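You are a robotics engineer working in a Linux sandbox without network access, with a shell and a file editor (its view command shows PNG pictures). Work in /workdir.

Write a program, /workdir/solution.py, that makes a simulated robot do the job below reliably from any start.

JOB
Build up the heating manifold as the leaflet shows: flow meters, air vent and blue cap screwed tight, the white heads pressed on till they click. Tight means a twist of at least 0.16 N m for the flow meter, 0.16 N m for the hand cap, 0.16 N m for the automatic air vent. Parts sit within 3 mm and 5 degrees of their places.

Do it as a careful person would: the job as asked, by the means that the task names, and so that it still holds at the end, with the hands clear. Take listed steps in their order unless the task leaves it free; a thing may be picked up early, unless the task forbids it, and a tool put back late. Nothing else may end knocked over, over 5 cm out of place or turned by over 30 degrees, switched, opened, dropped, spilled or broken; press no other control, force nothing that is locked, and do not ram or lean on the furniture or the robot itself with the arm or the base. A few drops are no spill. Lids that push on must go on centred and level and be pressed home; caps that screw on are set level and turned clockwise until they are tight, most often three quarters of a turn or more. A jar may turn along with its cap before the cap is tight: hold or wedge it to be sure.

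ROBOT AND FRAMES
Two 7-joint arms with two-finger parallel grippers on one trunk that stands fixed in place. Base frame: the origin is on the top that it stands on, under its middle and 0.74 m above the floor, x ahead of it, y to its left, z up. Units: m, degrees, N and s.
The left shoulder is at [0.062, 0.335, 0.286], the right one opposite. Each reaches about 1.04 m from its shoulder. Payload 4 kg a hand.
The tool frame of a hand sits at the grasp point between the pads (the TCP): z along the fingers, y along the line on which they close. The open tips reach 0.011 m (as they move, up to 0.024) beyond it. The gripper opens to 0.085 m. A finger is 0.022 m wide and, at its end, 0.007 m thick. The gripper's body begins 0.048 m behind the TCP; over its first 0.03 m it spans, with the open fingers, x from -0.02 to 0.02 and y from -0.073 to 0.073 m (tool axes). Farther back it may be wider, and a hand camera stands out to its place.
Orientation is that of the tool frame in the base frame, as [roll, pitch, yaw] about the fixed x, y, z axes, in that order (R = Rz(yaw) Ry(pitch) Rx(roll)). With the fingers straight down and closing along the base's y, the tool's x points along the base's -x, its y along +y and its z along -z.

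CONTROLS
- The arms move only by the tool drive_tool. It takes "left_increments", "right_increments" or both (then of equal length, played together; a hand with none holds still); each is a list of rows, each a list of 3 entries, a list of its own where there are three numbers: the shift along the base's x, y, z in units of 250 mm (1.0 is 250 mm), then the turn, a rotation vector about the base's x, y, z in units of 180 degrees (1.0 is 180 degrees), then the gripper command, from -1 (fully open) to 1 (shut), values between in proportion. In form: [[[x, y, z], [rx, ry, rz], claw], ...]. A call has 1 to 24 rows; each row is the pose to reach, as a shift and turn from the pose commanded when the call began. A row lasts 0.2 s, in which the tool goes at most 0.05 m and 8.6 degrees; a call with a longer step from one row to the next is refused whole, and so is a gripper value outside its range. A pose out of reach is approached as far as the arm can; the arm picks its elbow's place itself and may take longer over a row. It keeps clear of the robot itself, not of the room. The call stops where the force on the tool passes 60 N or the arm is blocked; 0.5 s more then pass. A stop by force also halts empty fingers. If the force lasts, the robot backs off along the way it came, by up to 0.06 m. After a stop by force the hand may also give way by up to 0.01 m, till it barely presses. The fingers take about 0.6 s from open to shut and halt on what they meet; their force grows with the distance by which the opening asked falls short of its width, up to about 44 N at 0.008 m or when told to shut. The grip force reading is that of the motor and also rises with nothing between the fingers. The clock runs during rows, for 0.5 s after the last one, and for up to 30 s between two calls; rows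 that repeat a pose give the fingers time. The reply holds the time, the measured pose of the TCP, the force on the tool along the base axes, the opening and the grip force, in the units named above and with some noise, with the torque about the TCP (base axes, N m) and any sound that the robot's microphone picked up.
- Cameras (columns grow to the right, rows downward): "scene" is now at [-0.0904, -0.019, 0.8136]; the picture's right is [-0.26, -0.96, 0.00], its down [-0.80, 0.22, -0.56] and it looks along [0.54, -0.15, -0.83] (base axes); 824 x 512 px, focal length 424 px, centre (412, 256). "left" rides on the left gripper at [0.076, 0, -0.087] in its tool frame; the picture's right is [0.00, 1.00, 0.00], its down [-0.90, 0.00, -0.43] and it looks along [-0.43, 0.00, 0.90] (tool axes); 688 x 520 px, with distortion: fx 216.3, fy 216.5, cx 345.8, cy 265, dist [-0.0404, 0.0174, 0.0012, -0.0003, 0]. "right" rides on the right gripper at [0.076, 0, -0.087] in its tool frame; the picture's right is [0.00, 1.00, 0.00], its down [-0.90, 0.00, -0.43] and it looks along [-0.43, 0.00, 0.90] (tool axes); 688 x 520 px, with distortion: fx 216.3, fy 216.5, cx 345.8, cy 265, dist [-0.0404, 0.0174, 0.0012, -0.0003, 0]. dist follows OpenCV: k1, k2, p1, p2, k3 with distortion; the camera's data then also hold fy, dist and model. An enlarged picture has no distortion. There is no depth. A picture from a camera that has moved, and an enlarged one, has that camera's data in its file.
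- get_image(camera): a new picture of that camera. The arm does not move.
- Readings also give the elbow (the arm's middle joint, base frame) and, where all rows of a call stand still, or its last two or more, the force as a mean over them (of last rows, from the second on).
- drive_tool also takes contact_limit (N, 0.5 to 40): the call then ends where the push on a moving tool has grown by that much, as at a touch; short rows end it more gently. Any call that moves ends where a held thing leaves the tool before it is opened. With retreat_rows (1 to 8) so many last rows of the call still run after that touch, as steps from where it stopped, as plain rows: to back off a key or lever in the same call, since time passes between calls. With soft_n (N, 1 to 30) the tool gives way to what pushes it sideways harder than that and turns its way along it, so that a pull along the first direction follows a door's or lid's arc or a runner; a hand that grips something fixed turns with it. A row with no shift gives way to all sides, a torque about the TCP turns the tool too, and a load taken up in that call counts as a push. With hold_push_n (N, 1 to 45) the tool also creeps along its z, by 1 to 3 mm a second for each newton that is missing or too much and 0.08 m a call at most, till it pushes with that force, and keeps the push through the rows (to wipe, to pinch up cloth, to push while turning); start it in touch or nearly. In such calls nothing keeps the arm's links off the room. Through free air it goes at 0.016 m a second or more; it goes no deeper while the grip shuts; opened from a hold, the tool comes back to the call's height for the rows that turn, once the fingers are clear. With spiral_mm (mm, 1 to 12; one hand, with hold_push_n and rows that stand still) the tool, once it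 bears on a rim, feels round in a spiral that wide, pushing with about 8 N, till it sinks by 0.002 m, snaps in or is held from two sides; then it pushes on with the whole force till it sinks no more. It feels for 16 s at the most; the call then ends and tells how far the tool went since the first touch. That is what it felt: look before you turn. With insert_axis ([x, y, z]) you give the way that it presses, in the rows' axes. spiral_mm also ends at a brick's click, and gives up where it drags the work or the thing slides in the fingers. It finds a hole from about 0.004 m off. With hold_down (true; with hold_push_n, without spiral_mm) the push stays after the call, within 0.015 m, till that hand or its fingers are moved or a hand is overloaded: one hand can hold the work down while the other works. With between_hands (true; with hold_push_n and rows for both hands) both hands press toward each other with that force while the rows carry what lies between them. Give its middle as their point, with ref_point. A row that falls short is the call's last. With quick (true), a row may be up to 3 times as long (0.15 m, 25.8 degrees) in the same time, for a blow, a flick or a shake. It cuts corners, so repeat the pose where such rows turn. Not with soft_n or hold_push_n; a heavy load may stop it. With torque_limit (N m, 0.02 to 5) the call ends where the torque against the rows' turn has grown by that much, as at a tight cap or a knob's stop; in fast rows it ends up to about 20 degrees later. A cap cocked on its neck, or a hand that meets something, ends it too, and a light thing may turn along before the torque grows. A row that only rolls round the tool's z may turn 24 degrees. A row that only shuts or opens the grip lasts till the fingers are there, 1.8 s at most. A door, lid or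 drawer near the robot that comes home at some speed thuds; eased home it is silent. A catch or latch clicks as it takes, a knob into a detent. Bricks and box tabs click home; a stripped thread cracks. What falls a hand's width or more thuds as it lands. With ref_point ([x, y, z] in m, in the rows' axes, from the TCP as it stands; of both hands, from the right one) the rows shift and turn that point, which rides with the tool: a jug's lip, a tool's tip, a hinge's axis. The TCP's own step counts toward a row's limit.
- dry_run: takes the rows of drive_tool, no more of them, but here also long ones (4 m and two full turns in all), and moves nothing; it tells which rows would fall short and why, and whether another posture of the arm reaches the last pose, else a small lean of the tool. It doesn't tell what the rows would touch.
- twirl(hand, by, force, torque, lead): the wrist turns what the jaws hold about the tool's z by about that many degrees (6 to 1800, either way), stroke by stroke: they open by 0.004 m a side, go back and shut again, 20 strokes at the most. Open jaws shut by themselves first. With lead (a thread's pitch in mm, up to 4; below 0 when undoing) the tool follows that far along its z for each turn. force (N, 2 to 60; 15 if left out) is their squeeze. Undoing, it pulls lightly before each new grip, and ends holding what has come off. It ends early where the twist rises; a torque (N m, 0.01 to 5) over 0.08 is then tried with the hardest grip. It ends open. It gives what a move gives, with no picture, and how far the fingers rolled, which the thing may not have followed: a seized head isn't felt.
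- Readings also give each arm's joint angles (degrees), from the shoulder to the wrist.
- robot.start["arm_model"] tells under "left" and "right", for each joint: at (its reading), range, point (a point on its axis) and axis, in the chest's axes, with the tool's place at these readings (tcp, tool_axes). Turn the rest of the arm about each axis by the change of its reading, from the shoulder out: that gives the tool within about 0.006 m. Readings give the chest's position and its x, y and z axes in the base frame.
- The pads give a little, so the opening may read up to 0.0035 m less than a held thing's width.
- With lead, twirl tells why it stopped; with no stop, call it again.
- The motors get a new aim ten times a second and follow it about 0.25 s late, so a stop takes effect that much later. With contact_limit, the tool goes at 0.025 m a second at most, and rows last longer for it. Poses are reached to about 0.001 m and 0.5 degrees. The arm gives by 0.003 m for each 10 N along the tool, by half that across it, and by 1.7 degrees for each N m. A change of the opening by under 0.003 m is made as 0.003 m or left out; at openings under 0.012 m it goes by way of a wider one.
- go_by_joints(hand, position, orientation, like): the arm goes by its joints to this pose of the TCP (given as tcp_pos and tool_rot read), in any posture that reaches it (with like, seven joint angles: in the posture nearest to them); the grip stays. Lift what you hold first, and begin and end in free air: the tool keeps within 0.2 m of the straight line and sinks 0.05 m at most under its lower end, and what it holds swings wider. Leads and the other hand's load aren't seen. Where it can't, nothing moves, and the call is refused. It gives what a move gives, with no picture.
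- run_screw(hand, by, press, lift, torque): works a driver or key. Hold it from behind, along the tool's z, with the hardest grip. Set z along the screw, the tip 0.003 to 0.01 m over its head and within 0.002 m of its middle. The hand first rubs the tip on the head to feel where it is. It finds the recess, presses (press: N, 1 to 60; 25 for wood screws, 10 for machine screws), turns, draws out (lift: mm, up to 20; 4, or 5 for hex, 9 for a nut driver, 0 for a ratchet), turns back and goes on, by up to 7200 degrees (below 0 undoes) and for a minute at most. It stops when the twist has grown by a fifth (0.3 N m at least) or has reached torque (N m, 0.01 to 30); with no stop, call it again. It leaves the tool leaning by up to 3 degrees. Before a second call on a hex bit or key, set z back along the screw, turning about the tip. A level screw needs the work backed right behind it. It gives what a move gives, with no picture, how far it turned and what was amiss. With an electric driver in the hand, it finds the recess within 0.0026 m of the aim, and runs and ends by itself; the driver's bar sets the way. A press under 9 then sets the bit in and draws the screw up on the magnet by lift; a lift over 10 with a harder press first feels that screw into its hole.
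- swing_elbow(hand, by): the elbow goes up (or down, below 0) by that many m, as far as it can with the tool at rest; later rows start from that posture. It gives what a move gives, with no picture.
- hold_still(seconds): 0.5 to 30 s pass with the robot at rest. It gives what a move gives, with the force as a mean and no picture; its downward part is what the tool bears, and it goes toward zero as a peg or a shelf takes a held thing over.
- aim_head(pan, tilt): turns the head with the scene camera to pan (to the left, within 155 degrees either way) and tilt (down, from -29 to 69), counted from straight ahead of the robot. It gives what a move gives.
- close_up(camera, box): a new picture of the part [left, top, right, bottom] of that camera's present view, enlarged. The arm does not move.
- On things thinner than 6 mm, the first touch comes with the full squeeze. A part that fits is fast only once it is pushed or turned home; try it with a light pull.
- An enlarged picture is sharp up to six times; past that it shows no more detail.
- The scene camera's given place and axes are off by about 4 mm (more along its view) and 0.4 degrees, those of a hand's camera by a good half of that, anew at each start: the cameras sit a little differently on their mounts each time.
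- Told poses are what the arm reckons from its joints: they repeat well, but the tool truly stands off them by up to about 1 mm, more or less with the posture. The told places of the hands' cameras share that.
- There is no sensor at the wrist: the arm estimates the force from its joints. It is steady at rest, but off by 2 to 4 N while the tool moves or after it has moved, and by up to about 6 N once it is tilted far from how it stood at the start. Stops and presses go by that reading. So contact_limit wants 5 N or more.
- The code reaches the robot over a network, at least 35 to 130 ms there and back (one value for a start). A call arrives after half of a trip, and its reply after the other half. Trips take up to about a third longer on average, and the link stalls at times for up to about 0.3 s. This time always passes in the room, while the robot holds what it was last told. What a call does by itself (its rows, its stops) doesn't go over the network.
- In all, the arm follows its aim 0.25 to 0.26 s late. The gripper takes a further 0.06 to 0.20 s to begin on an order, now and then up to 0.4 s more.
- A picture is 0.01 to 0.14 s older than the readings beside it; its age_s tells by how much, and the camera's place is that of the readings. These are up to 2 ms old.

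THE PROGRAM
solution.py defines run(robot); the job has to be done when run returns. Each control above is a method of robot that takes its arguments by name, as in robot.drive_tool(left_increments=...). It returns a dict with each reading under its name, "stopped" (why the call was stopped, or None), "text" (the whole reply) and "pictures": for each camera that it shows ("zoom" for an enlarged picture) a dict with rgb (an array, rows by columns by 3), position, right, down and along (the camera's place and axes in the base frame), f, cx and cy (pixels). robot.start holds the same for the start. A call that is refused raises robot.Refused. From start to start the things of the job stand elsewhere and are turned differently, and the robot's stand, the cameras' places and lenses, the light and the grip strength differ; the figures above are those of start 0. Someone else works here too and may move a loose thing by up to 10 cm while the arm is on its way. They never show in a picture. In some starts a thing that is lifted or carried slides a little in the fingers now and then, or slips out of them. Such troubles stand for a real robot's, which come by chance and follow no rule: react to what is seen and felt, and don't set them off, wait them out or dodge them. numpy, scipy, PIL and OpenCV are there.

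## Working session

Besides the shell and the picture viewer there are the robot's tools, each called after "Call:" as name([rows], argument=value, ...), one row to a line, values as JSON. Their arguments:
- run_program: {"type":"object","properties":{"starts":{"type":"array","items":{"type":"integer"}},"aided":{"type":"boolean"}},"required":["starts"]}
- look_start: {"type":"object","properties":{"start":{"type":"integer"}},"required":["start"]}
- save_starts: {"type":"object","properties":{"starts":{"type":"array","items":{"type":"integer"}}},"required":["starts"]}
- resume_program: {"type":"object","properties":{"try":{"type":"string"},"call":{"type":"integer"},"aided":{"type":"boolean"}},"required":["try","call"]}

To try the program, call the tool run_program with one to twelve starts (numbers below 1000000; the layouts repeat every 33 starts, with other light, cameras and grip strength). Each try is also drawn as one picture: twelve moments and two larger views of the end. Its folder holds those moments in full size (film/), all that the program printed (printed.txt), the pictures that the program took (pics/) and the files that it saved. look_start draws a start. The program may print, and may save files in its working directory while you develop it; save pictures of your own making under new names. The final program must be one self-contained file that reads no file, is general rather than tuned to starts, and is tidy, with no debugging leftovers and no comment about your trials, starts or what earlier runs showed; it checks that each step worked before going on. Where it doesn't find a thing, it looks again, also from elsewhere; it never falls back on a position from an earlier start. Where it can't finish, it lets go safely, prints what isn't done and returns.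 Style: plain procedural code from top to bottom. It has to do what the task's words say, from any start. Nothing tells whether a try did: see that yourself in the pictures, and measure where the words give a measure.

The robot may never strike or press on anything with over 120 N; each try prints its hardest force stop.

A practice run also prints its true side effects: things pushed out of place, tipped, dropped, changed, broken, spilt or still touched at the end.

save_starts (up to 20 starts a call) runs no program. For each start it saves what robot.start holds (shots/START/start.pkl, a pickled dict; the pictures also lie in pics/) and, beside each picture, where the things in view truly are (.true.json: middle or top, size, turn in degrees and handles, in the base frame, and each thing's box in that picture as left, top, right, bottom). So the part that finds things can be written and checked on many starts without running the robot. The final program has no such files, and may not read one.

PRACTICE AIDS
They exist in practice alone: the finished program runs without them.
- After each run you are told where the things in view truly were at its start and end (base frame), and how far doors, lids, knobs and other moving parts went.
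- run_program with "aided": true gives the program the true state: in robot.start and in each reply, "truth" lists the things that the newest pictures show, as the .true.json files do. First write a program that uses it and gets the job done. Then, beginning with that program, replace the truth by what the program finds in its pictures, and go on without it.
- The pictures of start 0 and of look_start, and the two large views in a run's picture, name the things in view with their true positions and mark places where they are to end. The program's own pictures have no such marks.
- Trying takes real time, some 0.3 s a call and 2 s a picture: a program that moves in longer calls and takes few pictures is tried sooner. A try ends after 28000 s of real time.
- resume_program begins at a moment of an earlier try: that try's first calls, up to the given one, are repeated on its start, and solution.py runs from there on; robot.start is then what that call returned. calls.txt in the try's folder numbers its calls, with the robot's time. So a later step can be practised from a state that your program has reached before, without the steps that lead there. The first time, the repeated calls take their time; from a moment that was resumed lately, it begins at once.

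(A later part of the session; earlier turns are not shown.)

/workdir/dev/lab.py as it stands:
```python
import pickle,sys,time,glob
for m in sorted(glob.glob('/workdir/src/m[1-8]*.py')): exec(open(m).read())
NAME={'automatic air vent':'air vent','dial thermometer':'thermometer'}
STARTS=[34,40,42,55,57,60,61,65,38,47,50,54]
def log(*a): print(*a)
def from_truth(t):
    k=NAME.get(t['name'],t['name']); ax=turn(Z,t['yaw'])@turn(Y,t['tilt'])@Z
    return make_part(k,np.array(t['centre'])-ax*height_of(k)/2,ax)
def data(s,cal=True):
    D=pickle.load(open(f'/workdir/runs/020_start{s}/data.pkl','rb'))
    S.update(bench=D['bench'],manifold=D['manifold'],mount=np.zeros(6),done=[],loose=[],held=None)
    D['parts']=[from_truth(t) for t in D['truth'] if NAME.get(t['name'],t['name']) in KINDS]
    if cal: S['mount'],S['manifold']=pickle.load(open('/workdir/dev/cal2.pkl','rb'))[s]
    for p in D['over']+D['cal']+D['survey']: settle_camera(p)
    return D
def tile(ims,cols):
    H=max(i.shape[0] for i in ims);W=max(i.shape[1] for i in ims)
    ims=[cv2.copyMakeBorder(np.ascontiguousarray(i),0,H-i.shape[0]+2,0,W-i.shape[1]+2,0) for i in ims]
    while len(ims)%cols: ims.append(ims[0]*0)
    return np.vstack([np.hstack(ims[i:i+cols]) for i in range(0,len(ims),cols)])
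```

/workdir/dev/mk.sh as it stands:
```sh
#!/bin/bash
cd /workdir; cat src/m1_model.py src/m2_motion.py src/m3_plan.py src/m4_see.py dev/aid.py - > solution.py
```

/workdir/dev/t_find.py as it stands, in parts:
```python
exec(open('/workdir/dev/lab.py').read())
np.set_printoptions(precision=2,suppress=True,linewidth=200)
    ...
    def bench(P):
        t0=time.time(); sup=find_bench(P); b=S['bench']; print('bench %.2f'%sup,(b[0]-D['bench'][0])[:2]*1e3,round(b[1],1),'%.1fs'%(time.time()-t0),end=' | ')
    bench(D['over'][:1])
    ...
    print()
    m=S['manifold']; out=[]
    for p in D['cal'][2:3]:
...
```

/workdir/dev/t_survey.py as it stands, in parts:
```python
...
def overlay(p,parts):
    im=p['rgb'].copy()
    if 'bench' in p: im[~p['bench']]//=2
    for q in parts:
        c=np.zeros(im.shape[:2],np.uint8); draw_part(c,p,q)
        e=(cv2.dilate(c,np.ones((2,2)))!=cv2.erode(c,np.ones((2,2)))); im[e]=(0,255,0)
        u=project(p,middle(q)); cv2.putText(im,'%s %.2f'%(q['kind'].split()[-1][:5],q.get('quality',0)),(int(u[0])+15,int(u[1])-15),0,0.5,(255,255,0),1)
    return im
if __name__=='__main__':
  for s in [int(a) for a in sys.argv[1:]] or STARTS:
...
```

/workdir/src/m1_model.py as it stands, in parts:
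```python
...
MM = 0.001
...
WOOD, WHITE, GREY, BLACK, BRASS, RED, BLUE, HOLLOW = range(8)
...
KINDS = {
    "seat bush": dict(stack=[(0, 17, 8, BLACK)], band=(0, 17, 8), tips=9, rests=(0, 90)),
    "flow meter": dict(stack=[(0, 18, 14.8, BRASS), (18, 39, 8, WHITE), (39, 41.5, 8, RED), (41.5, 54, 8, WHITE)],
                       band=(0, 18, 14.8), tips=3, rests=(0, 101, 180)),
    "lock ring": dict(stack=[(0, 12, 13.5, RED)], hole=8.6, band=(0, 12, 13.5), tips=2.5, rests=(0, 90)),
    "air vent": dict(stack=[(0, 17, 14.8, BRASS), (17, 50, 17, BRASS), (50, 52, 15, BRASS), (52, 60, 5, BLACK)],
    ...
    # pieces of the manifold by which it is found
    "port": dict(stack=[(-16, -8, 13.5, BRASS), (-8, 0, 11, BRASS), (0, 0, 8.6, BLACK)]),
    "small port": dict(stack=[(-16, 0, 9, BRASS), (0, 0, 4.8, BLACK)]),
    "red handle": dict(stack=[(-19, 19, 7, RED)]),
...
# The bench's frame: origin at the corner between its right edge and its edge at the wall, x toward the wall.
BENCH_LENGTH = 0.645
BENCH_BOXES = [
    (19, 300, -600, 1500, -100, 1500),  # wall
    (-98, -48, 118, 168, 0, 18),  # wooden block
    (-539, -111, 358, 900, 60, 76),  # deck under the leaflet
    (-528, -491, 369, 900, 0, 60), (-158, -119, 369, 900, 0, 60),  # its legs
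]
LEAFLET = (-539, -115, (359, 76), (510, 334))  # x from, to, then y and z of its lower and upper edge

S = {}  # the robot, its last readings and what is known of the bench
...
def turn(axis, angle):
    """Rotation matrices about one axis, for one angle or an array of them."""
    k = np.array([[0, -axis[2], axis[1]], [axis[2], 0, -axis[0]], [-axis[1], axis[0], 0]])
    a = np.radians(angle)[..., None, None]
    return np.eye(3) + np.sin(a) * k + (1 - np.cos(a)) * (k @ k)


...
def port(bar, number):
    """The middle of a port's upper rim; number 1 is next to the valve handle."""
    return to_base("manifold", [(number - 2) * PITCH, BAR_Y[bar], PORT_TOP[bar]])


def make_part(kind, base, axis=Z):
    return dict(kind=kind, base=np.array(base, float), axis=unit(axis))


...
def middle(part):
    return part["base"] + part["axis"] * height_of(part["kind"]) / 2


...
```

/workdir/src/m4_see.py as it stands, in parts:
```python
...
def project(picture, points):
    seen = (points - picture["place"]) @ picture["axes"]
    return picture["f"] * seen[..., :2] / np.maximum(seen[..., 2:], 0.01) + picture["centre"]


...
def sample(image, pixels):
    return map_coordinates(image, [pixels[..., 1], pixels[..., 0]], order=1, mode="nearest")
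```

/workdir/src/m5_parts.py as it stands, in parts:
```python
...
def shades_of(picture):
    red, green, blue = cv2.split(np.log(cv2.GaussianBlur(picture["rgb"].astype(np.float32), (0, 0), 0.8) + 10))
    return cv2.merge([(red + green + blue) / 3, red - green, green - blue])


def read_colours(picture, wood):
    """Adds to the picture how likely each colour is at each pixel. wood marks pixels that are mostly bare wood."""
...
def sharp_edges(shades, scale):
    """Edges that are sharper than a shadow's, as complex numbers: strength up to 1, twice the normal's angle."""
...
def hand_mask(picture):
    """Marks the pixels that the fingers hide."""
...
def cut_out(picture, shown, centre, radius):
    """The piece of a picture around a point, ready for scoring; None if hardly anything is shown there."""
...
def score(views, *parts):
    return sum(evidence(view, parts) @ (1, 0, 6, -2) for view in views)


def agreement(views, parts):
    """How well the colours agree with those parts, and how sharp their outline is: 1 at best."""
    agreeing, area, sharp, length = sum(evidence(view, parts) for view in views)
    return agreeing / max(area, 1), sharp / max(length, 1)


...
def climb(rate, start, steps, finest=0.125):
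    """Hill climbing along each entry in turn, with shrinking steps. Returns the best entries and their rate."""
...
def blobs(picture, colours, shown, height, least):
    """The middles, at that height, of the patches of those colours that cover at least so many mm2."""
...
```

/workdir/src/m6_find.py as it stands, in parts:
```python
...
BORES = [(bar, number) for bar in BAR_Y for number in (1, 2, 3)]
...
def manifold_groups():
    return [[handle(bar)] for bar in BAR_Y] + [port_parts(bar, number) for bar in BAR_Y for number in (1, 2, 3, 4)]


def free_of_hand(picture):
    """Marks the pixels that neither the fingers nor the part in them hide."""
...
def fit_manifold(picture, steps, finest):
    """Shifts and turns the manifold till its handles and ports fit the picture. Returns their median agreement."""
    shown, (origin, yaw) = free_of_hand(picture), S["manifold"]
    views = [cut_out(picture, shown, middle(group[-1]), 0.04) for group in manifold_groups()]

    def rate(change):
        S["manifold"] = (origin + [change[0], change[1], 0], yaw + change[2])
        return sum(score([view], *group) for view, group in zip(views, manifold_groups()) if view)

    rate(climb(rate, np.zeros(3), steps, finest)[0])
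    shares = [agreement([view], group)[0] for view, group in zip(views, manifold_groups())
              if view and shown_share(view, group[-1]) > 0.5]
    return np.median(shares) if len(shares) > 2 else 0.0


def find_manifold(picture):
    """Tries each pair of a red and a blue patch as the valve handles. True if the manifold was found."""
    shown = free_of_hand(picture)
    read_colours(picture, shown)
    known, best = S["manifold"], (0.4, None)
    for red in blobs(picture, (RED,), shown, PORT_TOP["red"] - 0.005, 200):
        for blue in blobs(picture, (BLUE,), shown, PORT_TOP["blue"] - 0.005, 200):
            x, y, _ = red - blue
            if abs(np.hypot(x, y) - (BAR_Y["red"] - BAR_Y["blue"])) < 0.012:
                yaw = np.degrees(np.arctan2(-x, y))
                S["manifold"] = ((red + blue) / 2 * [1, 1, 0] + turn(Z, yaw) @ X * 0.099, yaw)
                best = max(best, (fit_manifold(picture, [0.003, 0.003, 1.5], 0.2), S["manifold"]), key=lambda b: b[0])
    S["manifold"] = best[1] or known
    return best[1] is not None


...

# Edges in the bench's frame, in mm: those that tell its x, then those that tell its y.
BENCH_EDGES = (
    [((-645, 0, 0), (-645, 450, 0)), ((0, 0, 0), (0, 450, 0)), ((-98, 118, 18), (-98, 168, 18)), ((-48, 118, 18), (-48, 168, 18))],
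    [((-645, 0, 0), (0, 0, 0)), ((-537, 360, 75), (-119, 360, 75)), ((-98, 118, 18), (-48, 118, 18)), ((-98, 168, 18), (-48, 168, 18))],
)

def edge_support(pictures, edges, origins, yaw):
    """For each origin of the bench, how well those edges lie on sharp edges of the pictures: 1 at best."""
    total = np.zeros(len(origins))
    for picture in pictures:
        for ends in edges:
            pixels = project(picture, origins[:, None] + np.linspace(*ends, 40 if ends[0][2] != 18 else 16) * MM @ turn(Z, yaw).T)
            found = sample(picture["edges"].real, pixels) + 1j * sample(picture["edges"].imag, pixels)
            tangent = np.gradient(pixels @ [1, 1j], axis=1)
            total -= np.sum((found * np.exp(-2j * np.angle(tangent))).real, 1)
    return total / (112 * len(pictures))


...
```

```bash
cd /workdir; python3 - <<'E'
exec(open('/workdir/dev/t_survey.py').read().split("if __name__")[0])
np.set_printoptions(precision=2,suppress=True,linewidth=200)
ims=[]
for s in (42,50):
    D=data(s); S.pop('wood',None); p=D['over'][0]; sh=free_of_hand(p); read_colours(p,sh); print(S['wood'])
    print(blobs(p,(RED,),sh,0.1,200),blobs(p,(BLUE,),sh,0.075,200))
    print([np.round(agreement([cut_out(p,sh,middle(g[-1]),0.04)],g),2) for g in manifold_groups()])
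    u=project(p,port('red',2)).astype(int); im=overlay(p,sum(manifold_groups(),[]))
    ims.append(cv2.resize(im[max(0,u[1]-60):u[1]+140,u[0]-130:u[0]+136],(688,516)))
for s,i in ((60,2),(60,0),(60,1),(61,4)):
    D=data(s); p=D['cal'][i]; im=p['rgb'].copy()
    for b in BORES+[('blue',4),('red',4)]:
        for h,r in ((0,11),(-8,13.5)) if b!=('blue',4) else ((0,9),):
            for u in project(p,port(*b)+(h*Z+r*CIRCLE@[X,Y])*MM): cv2.circle(im,(int(u[0]*16),int(u[1]*16)),12,(0,255,0),-1,shift=4)
    ims.append(im)
cv2.imwrite('/workdir/pics/m.png',tile(ims,3)[...,::-1])
E
```

```text
[4.99 0.08 0.05]
[[ 0.4  -0.14  0.1 ]
 [ 0.48 -0.32  0.1 ]
 [ 0.02 -0.22  0.1 ]
 [ 0.36 -0.32  0.1 ]
 [ 0.42 -0.35  0.1 ]] [[ 0.4  -0.22  0.08]
 [ 0.66 -0.38  0.08]]
[array([0.64, 0.67]), array([0.55, 0.77]), array([0.33, 0.74]), array([0.31, 0.72]), array([0.34, 0.76]), array([0.29, 0.76]), array([0.25, 0.72]), array([0.25, 0.75]), array([0.27, 0.75]), array([0.37, 0.8 ])]
[4.98 0.15 0.12]
[[ 0.42 -0.08  0.1 ]
 [ 0.36 -0.18  0.1 ]
 [ 0.5  -0.26  0.1 ]
 [ 0.02 -0.21  0.1 ]
 [ 0.3  -0.34  0.1 ]
 [-0.05 -0.25  0.1 ]] [[ 0.42 -0.16  0.08]
 [ 0.71 -0.34  0.08]
 [ 0.99 -0.58  0.08]]
[array([0.76, 0.73]), array([0.66, 0.84]), array([0.43, 0.73]), array([0.41, 0.7 ]), array([0.43, 0.72]), array([0.35, 0.72]), array([0.37, 0.65]), array([0.35, 0.67]), array([0.35, 0.67]), array([0.44, 0.77])]
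```

View /workdir/pics/m.png

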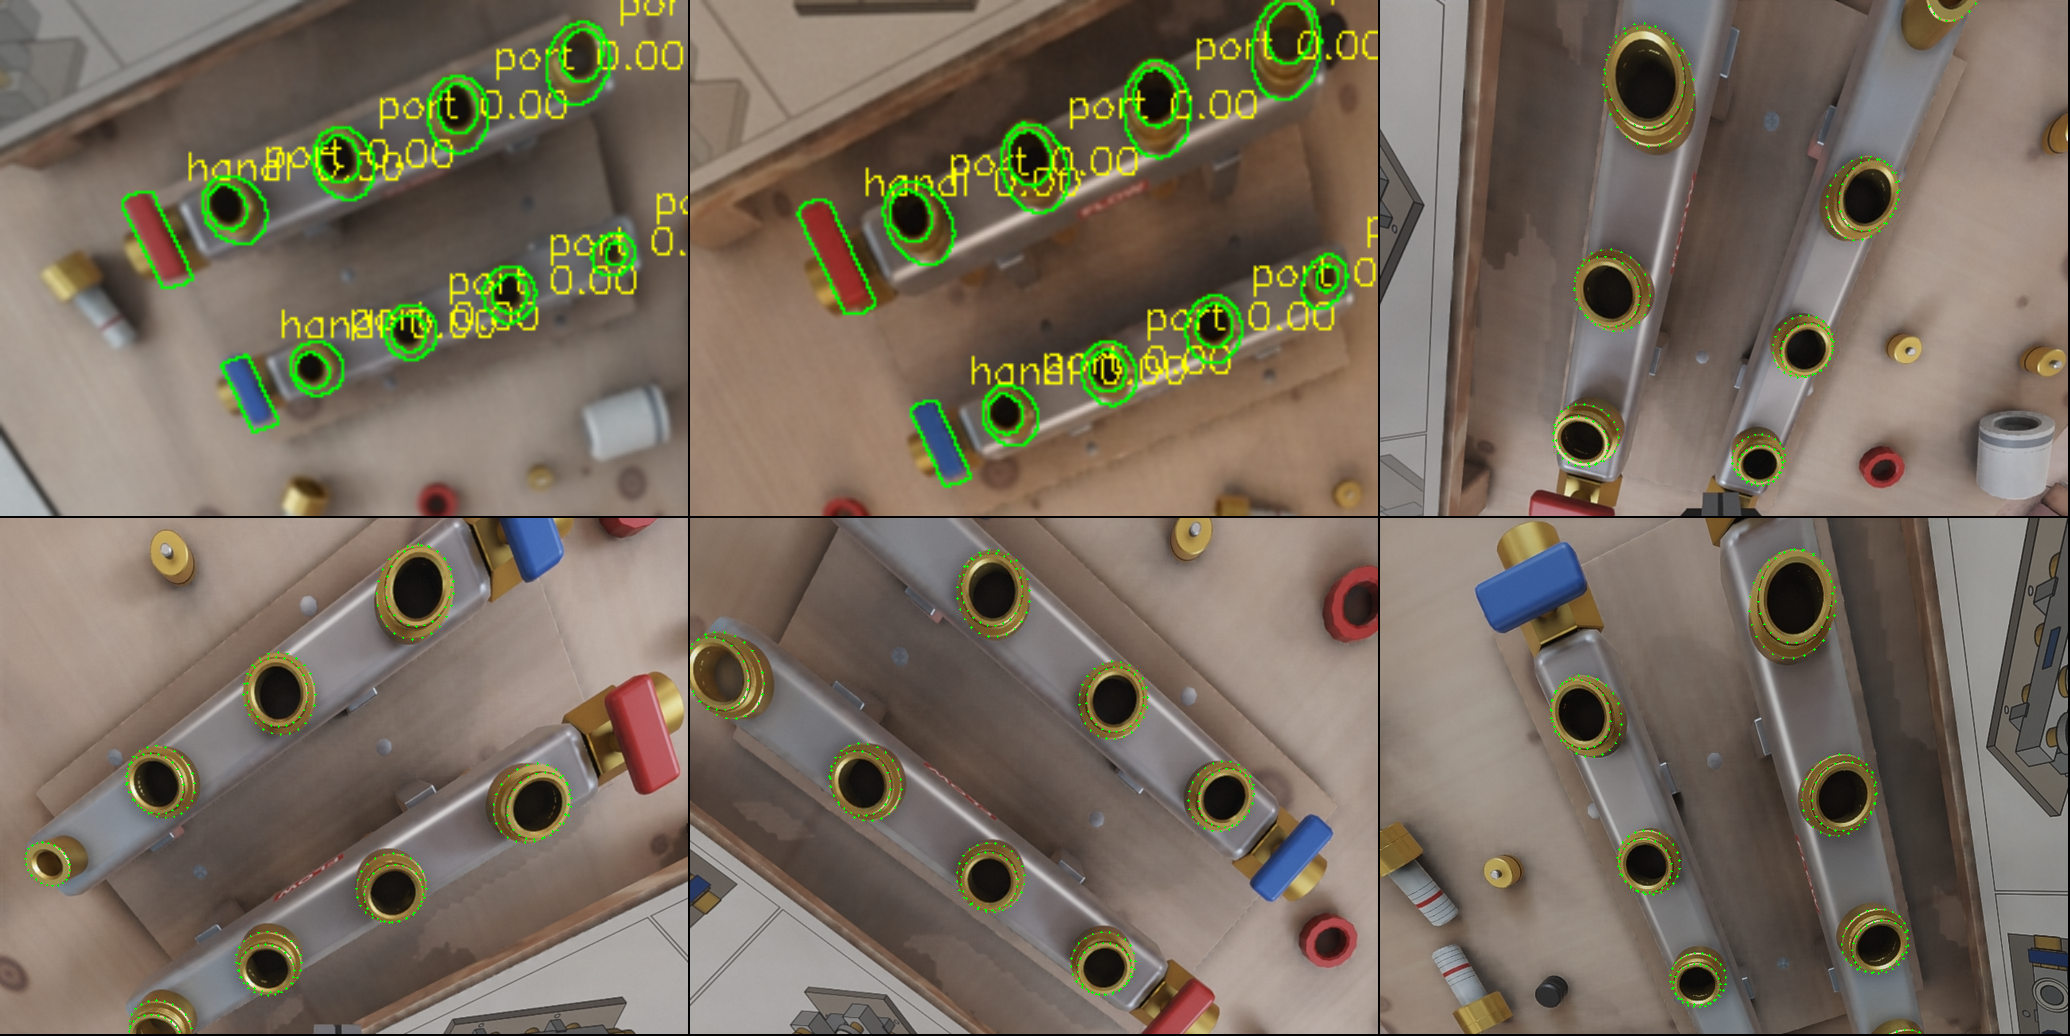

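```bash
cd /workdir; cat > /tmp/dim.py <<'E'
exec(open('/workdir/dev/lab.py').read())
np.set_printoptions(precision=2,suppress=True,linewidth=200)
V=[];V4=[]
for s in (60,61,40):
    D=data(s); S.pop('wood',None)
    for p in D['cal']:
        sh=free_of_hand(p); read_colours(p,sh)
        for b in BORES: V.append((cut_out(p,sh,port(*b),0.025),make_part('port',port(*b))))
        v=cut_out(p,sh,port('blue',4),0.025)
        if v: V4.append((v,make_part('small port',port('blue',4))))
def rate(x):
    KINDS['port']['stack']=[(x[0],x[1],x[2],BRASS),(x[1],0,x[3],BRASS),(0,0,x[4],BLACK)]
    return sum(score([v],p) for v,p in V)
print(climb(rate,[-16,-8,13.5,11,8.6],[1,1,.3,.3,.3],0.25))
def rate(x):
    KINDS['small port']['stack']=[(x[0],0,x[1],BRASS),(0,0,x[2],BLACK)]
    return sum(score([v],p) for v,p in V4)
print(climb(rate,[-16,9,4.8],[1,.3,.3],0.25))
prof={}
for s in (60,61,40,55,54,57,65,50):
    D=data(s); P=D['survey']
    for p in P: p['edges']=np.pad(gaussian_filter(sharp_edges(shades_of(p),1.0)*~hand_mask(p),0.7)[1:-1,1:-1],1)
    for g,d in ((0,X),(1,Y)):
        for i,e in enumerate(BENCH_EDGES[g]):
            off=np.arange(-8,8.1,0.5); prof.setdefault((g,i),[]).append(off[edge_support(P,[e],S['bench'][0]+off[:,None]*MM*d,0).argmax()])
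for k,v in prof.items(): print(k,v)
E
python3 /tmp/dim.py
```

```text
(array([-18.5 ,  -7.  ,  13.43,  10.92,   7.4 ]), np.float64(69709.72869540994))
(array([-18.25,   8.85,   0.  ]), np.float64(3581.7489616895737))
(0, 0) [np.float64(1.0), np.float64(1.0), np.float64(1.0), np.float64(1.5), np.float64(2.0), np.float64(1.0), np.float64(-4.5), np.float64(1.0)]
(0, 1) [np.float64(-1.0), np.float64(-1.5), np.float64(-1.0), np.float64(-0.5), np.float64(-0.5), np.float64(-1.5), np.float64(-1.5), np.float64(-1.0)]
(0, 2) [np.float64(-0.5), np.float64(-0.5), np.float64(0.0), np.float64(-0.5), np.float64(0.5), np.float64(-1.0), np.float64(-1.0), np.float64(-1.0)]
(0, 3) [np.float64(-0.5), np.float64(-0.5), np.float64(0.5), np.float64(0.0), np.float64(0.5), np.float64(-1.0), np.float64(-0.5), np.float64(-0.5)]
(1, 0) [np.float64(0.5), np.float64(1.5), np.float64(0.5), np.float64(-0.5), np.float64(1.0), np.float64(0.0), np.float64(0.0), np.float64(-0.5)]
(1, 1) [np.float64(1.5), np.float64(2.5), np.float64(2.0), np.float64(1.0), np.float64(2.5), np.float64(1.5), np.float64(1.5), np.float64(1.0)]
(1, 2) [np.float64(1.5), np.float64(2.0), np.float64(1.5), np.float64(0.0), np.float64(2.0), np.float64(1.0), np.float64(1.0), np.float64(0.0)]
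(1, 3) [np.float64(2.0), np.float64(2.0), np.float64(2.0), np.float64(0.0), np.float64(2.5), np.float64(1.0), np.float64(1.0), np.float64(0.0)]
```

```bash
cd /workdir; python3 - <<'E'
s=open('src/m1_model.py').read()
s=s.replace('stack=[(-16, -8, 13.5, BRASS), (-8, 0, 11, BRASS), (0, 0, 8.6, BLACK)]','stack=[(-18, -7.5, 13.4, BRASS), (-7.5, 0, 11, BRASS), (0, 0, 8, BLACK)]')
s=s.replace('stack=[(-16, 0, 9, BRASS), (0, 0, 4.8, BLACK)]','stack=[(-18, 0, 8.9, BRASS)]')
s=s.replace('BENCH_LENGTH = 0.645','BENCH_LENGTH = 0.643')
s=s.replace('(19, 300, -600','(20, 300, -600').replace('(-98, -48, 118, 168, 0, 18)','(-98, -47, 119, 169, 0, 18)').replace('(-539, -111, 358, 900, 60, 76)','(-538, -110, 358, 900, 60, 76)').replace('(-528, -491, 369, 900, 0, 60), (-158, -119, 369, 900, 0, 60)','(-527, -490, 369, 900, 0, 60), (-157, -118, 369, 900, 0, 60)').replace('LEAFLET = (-539, -115, (359, 76)','LEAFLET = (-538, -114, (360, 76)')
open('src/m1_model.py','w').write(s)
s=open('src/m6_find.py').read()
a=s.index('BENCH_EDGES = ('); b=s.index('def edge_support')
s=s[:a]+'''BENCH_EDGES = [
    ((-643, 0, 0), (-643, 450, 0)), ((0, 0, 0), (0, 450, 0)),  # front and back
    ((-643, 0, 0), (0, 0, 0)), ((-536, 361, 75), (-118, 361, 75)),  # right side, foot of the leaflet
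    ((-97.5, 119, 18), (-97.5, 169, 18)), ((-47.5, 119, 18), (-47.5, 169, 18)),  # the block
    ((-97.5, 119, 18), (-47.5, 119, 18)), ((-97.5, 169, 18), (-47.5, 169, 18)),
]


'''+s[b:]
s=s.replace('# Edges in the bench\'s frame, in mm: those that tell its x, then those that tell its y.','# Straight edges in the bench\'s frame, in mm.')
a=s.index('def edge_support')
s=s[:a]+'''def edge_support(picture, edges, origins, yaw):
    """For each origin of the bench, how many points of those edges lie on sharp edges of the picture."""
    total = np.zeros(len(origins))
    for ends in edges:
        points = np.linspace(*ends, 12 + int(np.linalg.norm(np.subtract(*ends)) / 15)) * MM
        pixels = project(picture, origins[:, None] + points @ turn(Z, yaw).T)
        tangent = np.gradient(pixels @ [1, 1j], axis=1)
        total -= np.sum((sample(picture["edges"], pixels) * np.exp(-2j * np.angle(tangent))).real, 1)
    return total


def fit_bench(pictures):
    """Shifts and turns the bench till its edges fit the pictures. Returns their support."""
    origin, yaw = S["bench"]
    for picture in pictures:
        read_edges(picture)
    change, support = climb(lambda c: sum(edge_support(p, BENCH_EDGES, origin + [[c[0], c[1], 0]], yaw + c[2])[0] for p in pictures),
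                            np.zeros(3), [0.003, 0.003, 0.4], 0.1)
    S["bench"] = (origin + [change[0], change[1], 0], yaw + change[2])
    return support


def read_edges(picture):
    edges = sharp_edges(shades_of(picture), 1.0) * ~hand_mask(picture)
    picture["edges"] = np.pad(gaussian_filter(edges, 0.8)[1:-1, 1:-1], 1)


def find_bench(picture):
    """Looks for the bench's edges around the manifold. True if they were found."""
    read_edges(picture)
    found = []
    for yaw in S["manifold"][1] + np.arange(-20, 20, 0.5):
        x, y = turn(Z, yaw)[:, :2].T
        origins = S["manifold"][0] - 0.26 * y + np.arange(0.18, 0.48, 0.0015)[:, None] * x
        origins = origins[edge_support(picture, BENCH_EDGES[:2], origins, yaw).argmax()] + np.arange(-0.04, 0.15, 0.0015)[:, None] * y
        support = edge_support(picture, BENCH_EDGES, origins, yaw)
        found.append((support.max(), origins[support.argmax()], yaw))
    S["bench"] = max(found, key=lambda f: f[0])[1:]
    return fit_bench([picture]) > 50
'''
s=s.replace('''    shares = [agreement([view], group)[0] for''','''    shares = [np.mean(agreement([view], group)) for''')
s=s.replace('best = S["manifold"], (0.4, None)','best = S["manifold"], (0.35, None)')
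open('src/m6_find.py','w').write(s)
s=open('dev/t_find.py').read()
s=s[:s.index("    m=S['manifold']; out=[]")]
s=s.replace("sup=find_bench(P)","sup=(find_bench(P[0]) if len(P)==1 else 1)*fit_bench(P)")
open('dev/t_find.py','w').write(s)
s=open('dev/lab.py').read()
s=s.replace("    S.update(bench=","    D['bench']=(D['bench'][0]-[0.001,0,0],0.0)\n    S.update(bench=")
open('dev/lab.py','w').write(s)
E
export OMP_NUM_THREADS=1 OPENBLAS_NUM_THREADS=1; python3 dev/t_find.py 34 40 42 55 57 60 > /tmp/a.txt & python3 dev/t_find.py 61 65 38 47 50 54 > /tmp/b.txt; wait; cat /tmp/a.txt /tmp/b.txt
```

```text
34 True [1.76 8.18] -0.1 q 0.69 0.1s | bench 78.11 [-2.51  6.37] -0.0 0.8s | 0.23 bench 115.31 [-1.58  0.81] -0.3 0.8s | bench 337.74 [-0.46  0.81] -0.2 0.8s | 
40 True [0.26 1.56] 0.9 q 0.70 0.2s | bench 105.53 [2.6  4.01] 0.2 0.8s | 0.18 bench 123.22 [-0.48  2.13] 0.2 0.8s | bench 320.21 [0.65 1.38] 0.1 0.9s | 
42 True [-2.78  0.91] 0.2 q 0.63 0.1s | bench 129.29 [-3.54  1.83] 0.1 0.7s | 0.18 bench 131.94 [0.55 3.2 ] 0.0 0.8s | bench 350.31 [0.17 2.07] 0.0 0.7s | 
55 True [-1.49 -1.74] -0.2 q 0.72 0.1s | bench 122.76 [-1.46  0.7 ] 0.2 0.8s | 0.20 bench 128.56 [-0.57  0.24] -0.1 0.8s | bench 381.43 [-0.2  -0.89] -0.1 0.9s | 
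57 True [0.83 2.03] 0.1 q 0.70 0.1s | bench 121.29 [0.47 3.35] 0.1 0.8s | 0.14 bench 121.24 [-1.83  0.72] -0.0 0.8s | bench 345.06 [-0.7   0.35] -0.0 0.8s | 
60 True [1.05 2.12] 0.7 q 0.67 0.2s | bench 135.39 [2.74 3.57] 0.1 0.8s | 0.14 bench 135.29 [-1.16  0.87] -0.0 0.9s | bench 396.77 [0.34 1.24] 0.1 0.8s | 
61 True [1.58 2.28] 0.1 q 0.69 0.2s | bench 105.71 [2.14 3.27] 0.0 0.7s | 0.13 bench 130.19 [-1.26  1.74] -0.0 0.7s | bench 371.03 [-0.14  1.36] -0.0 0.8s | 
65 True [-2.1   3.07] -0.0 q 0.73 0.1s | bench 116.27 [-2.49  2.38] -0.2 0.8s | 0.25 bench 121.19 [-0.49 -1.67] -0.2 0.9s | bench 363.79 [-0.49 -0.17] -0.1 0.8s | 
38 True [-1.95  0.21] 0.0 q 0.73 0.1s | bench 133.88 [-1.4   1.76] 0.2 1.0s | 0.17 bench 136.23 [-1.22  3.09] 0.0 0.8s | bench 388.12 [-0.1   3.09] 0.0 0.8s | 
47 True [-2.31 -0.69] 0.3 q 0.70 0.2s | bench 124.49 [-2.01  2.79] 0.4 0.8s | 0.18 bench 131.68 [0.79 3.07] 0.2 0.9s | bench 386.01 [1.16 2.32] 0.1 0.8s | 
50 True [-0.36 -5.53] -0.3 q 0.58 0.1s | bench 96.58 [-5.44 -4.82] -0.6 0.9s | 0.22 bench 120.25 [-0.61 -0.41] -0.2 0.9s | bench 378.15 [-0.61 -1.16] -0.1 0.8s | 
54 True [-3.77 -3.  ] 0.2 q 0.63 0.2s | bench 119.49 [-4.78 -0.89] 0.3 0.8s | 0.21 bench 126.08 [-0.62  0.96] -0.0 0.9s | bench 369.26 [0.51 0.96] -0.0 0.8s | 
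```

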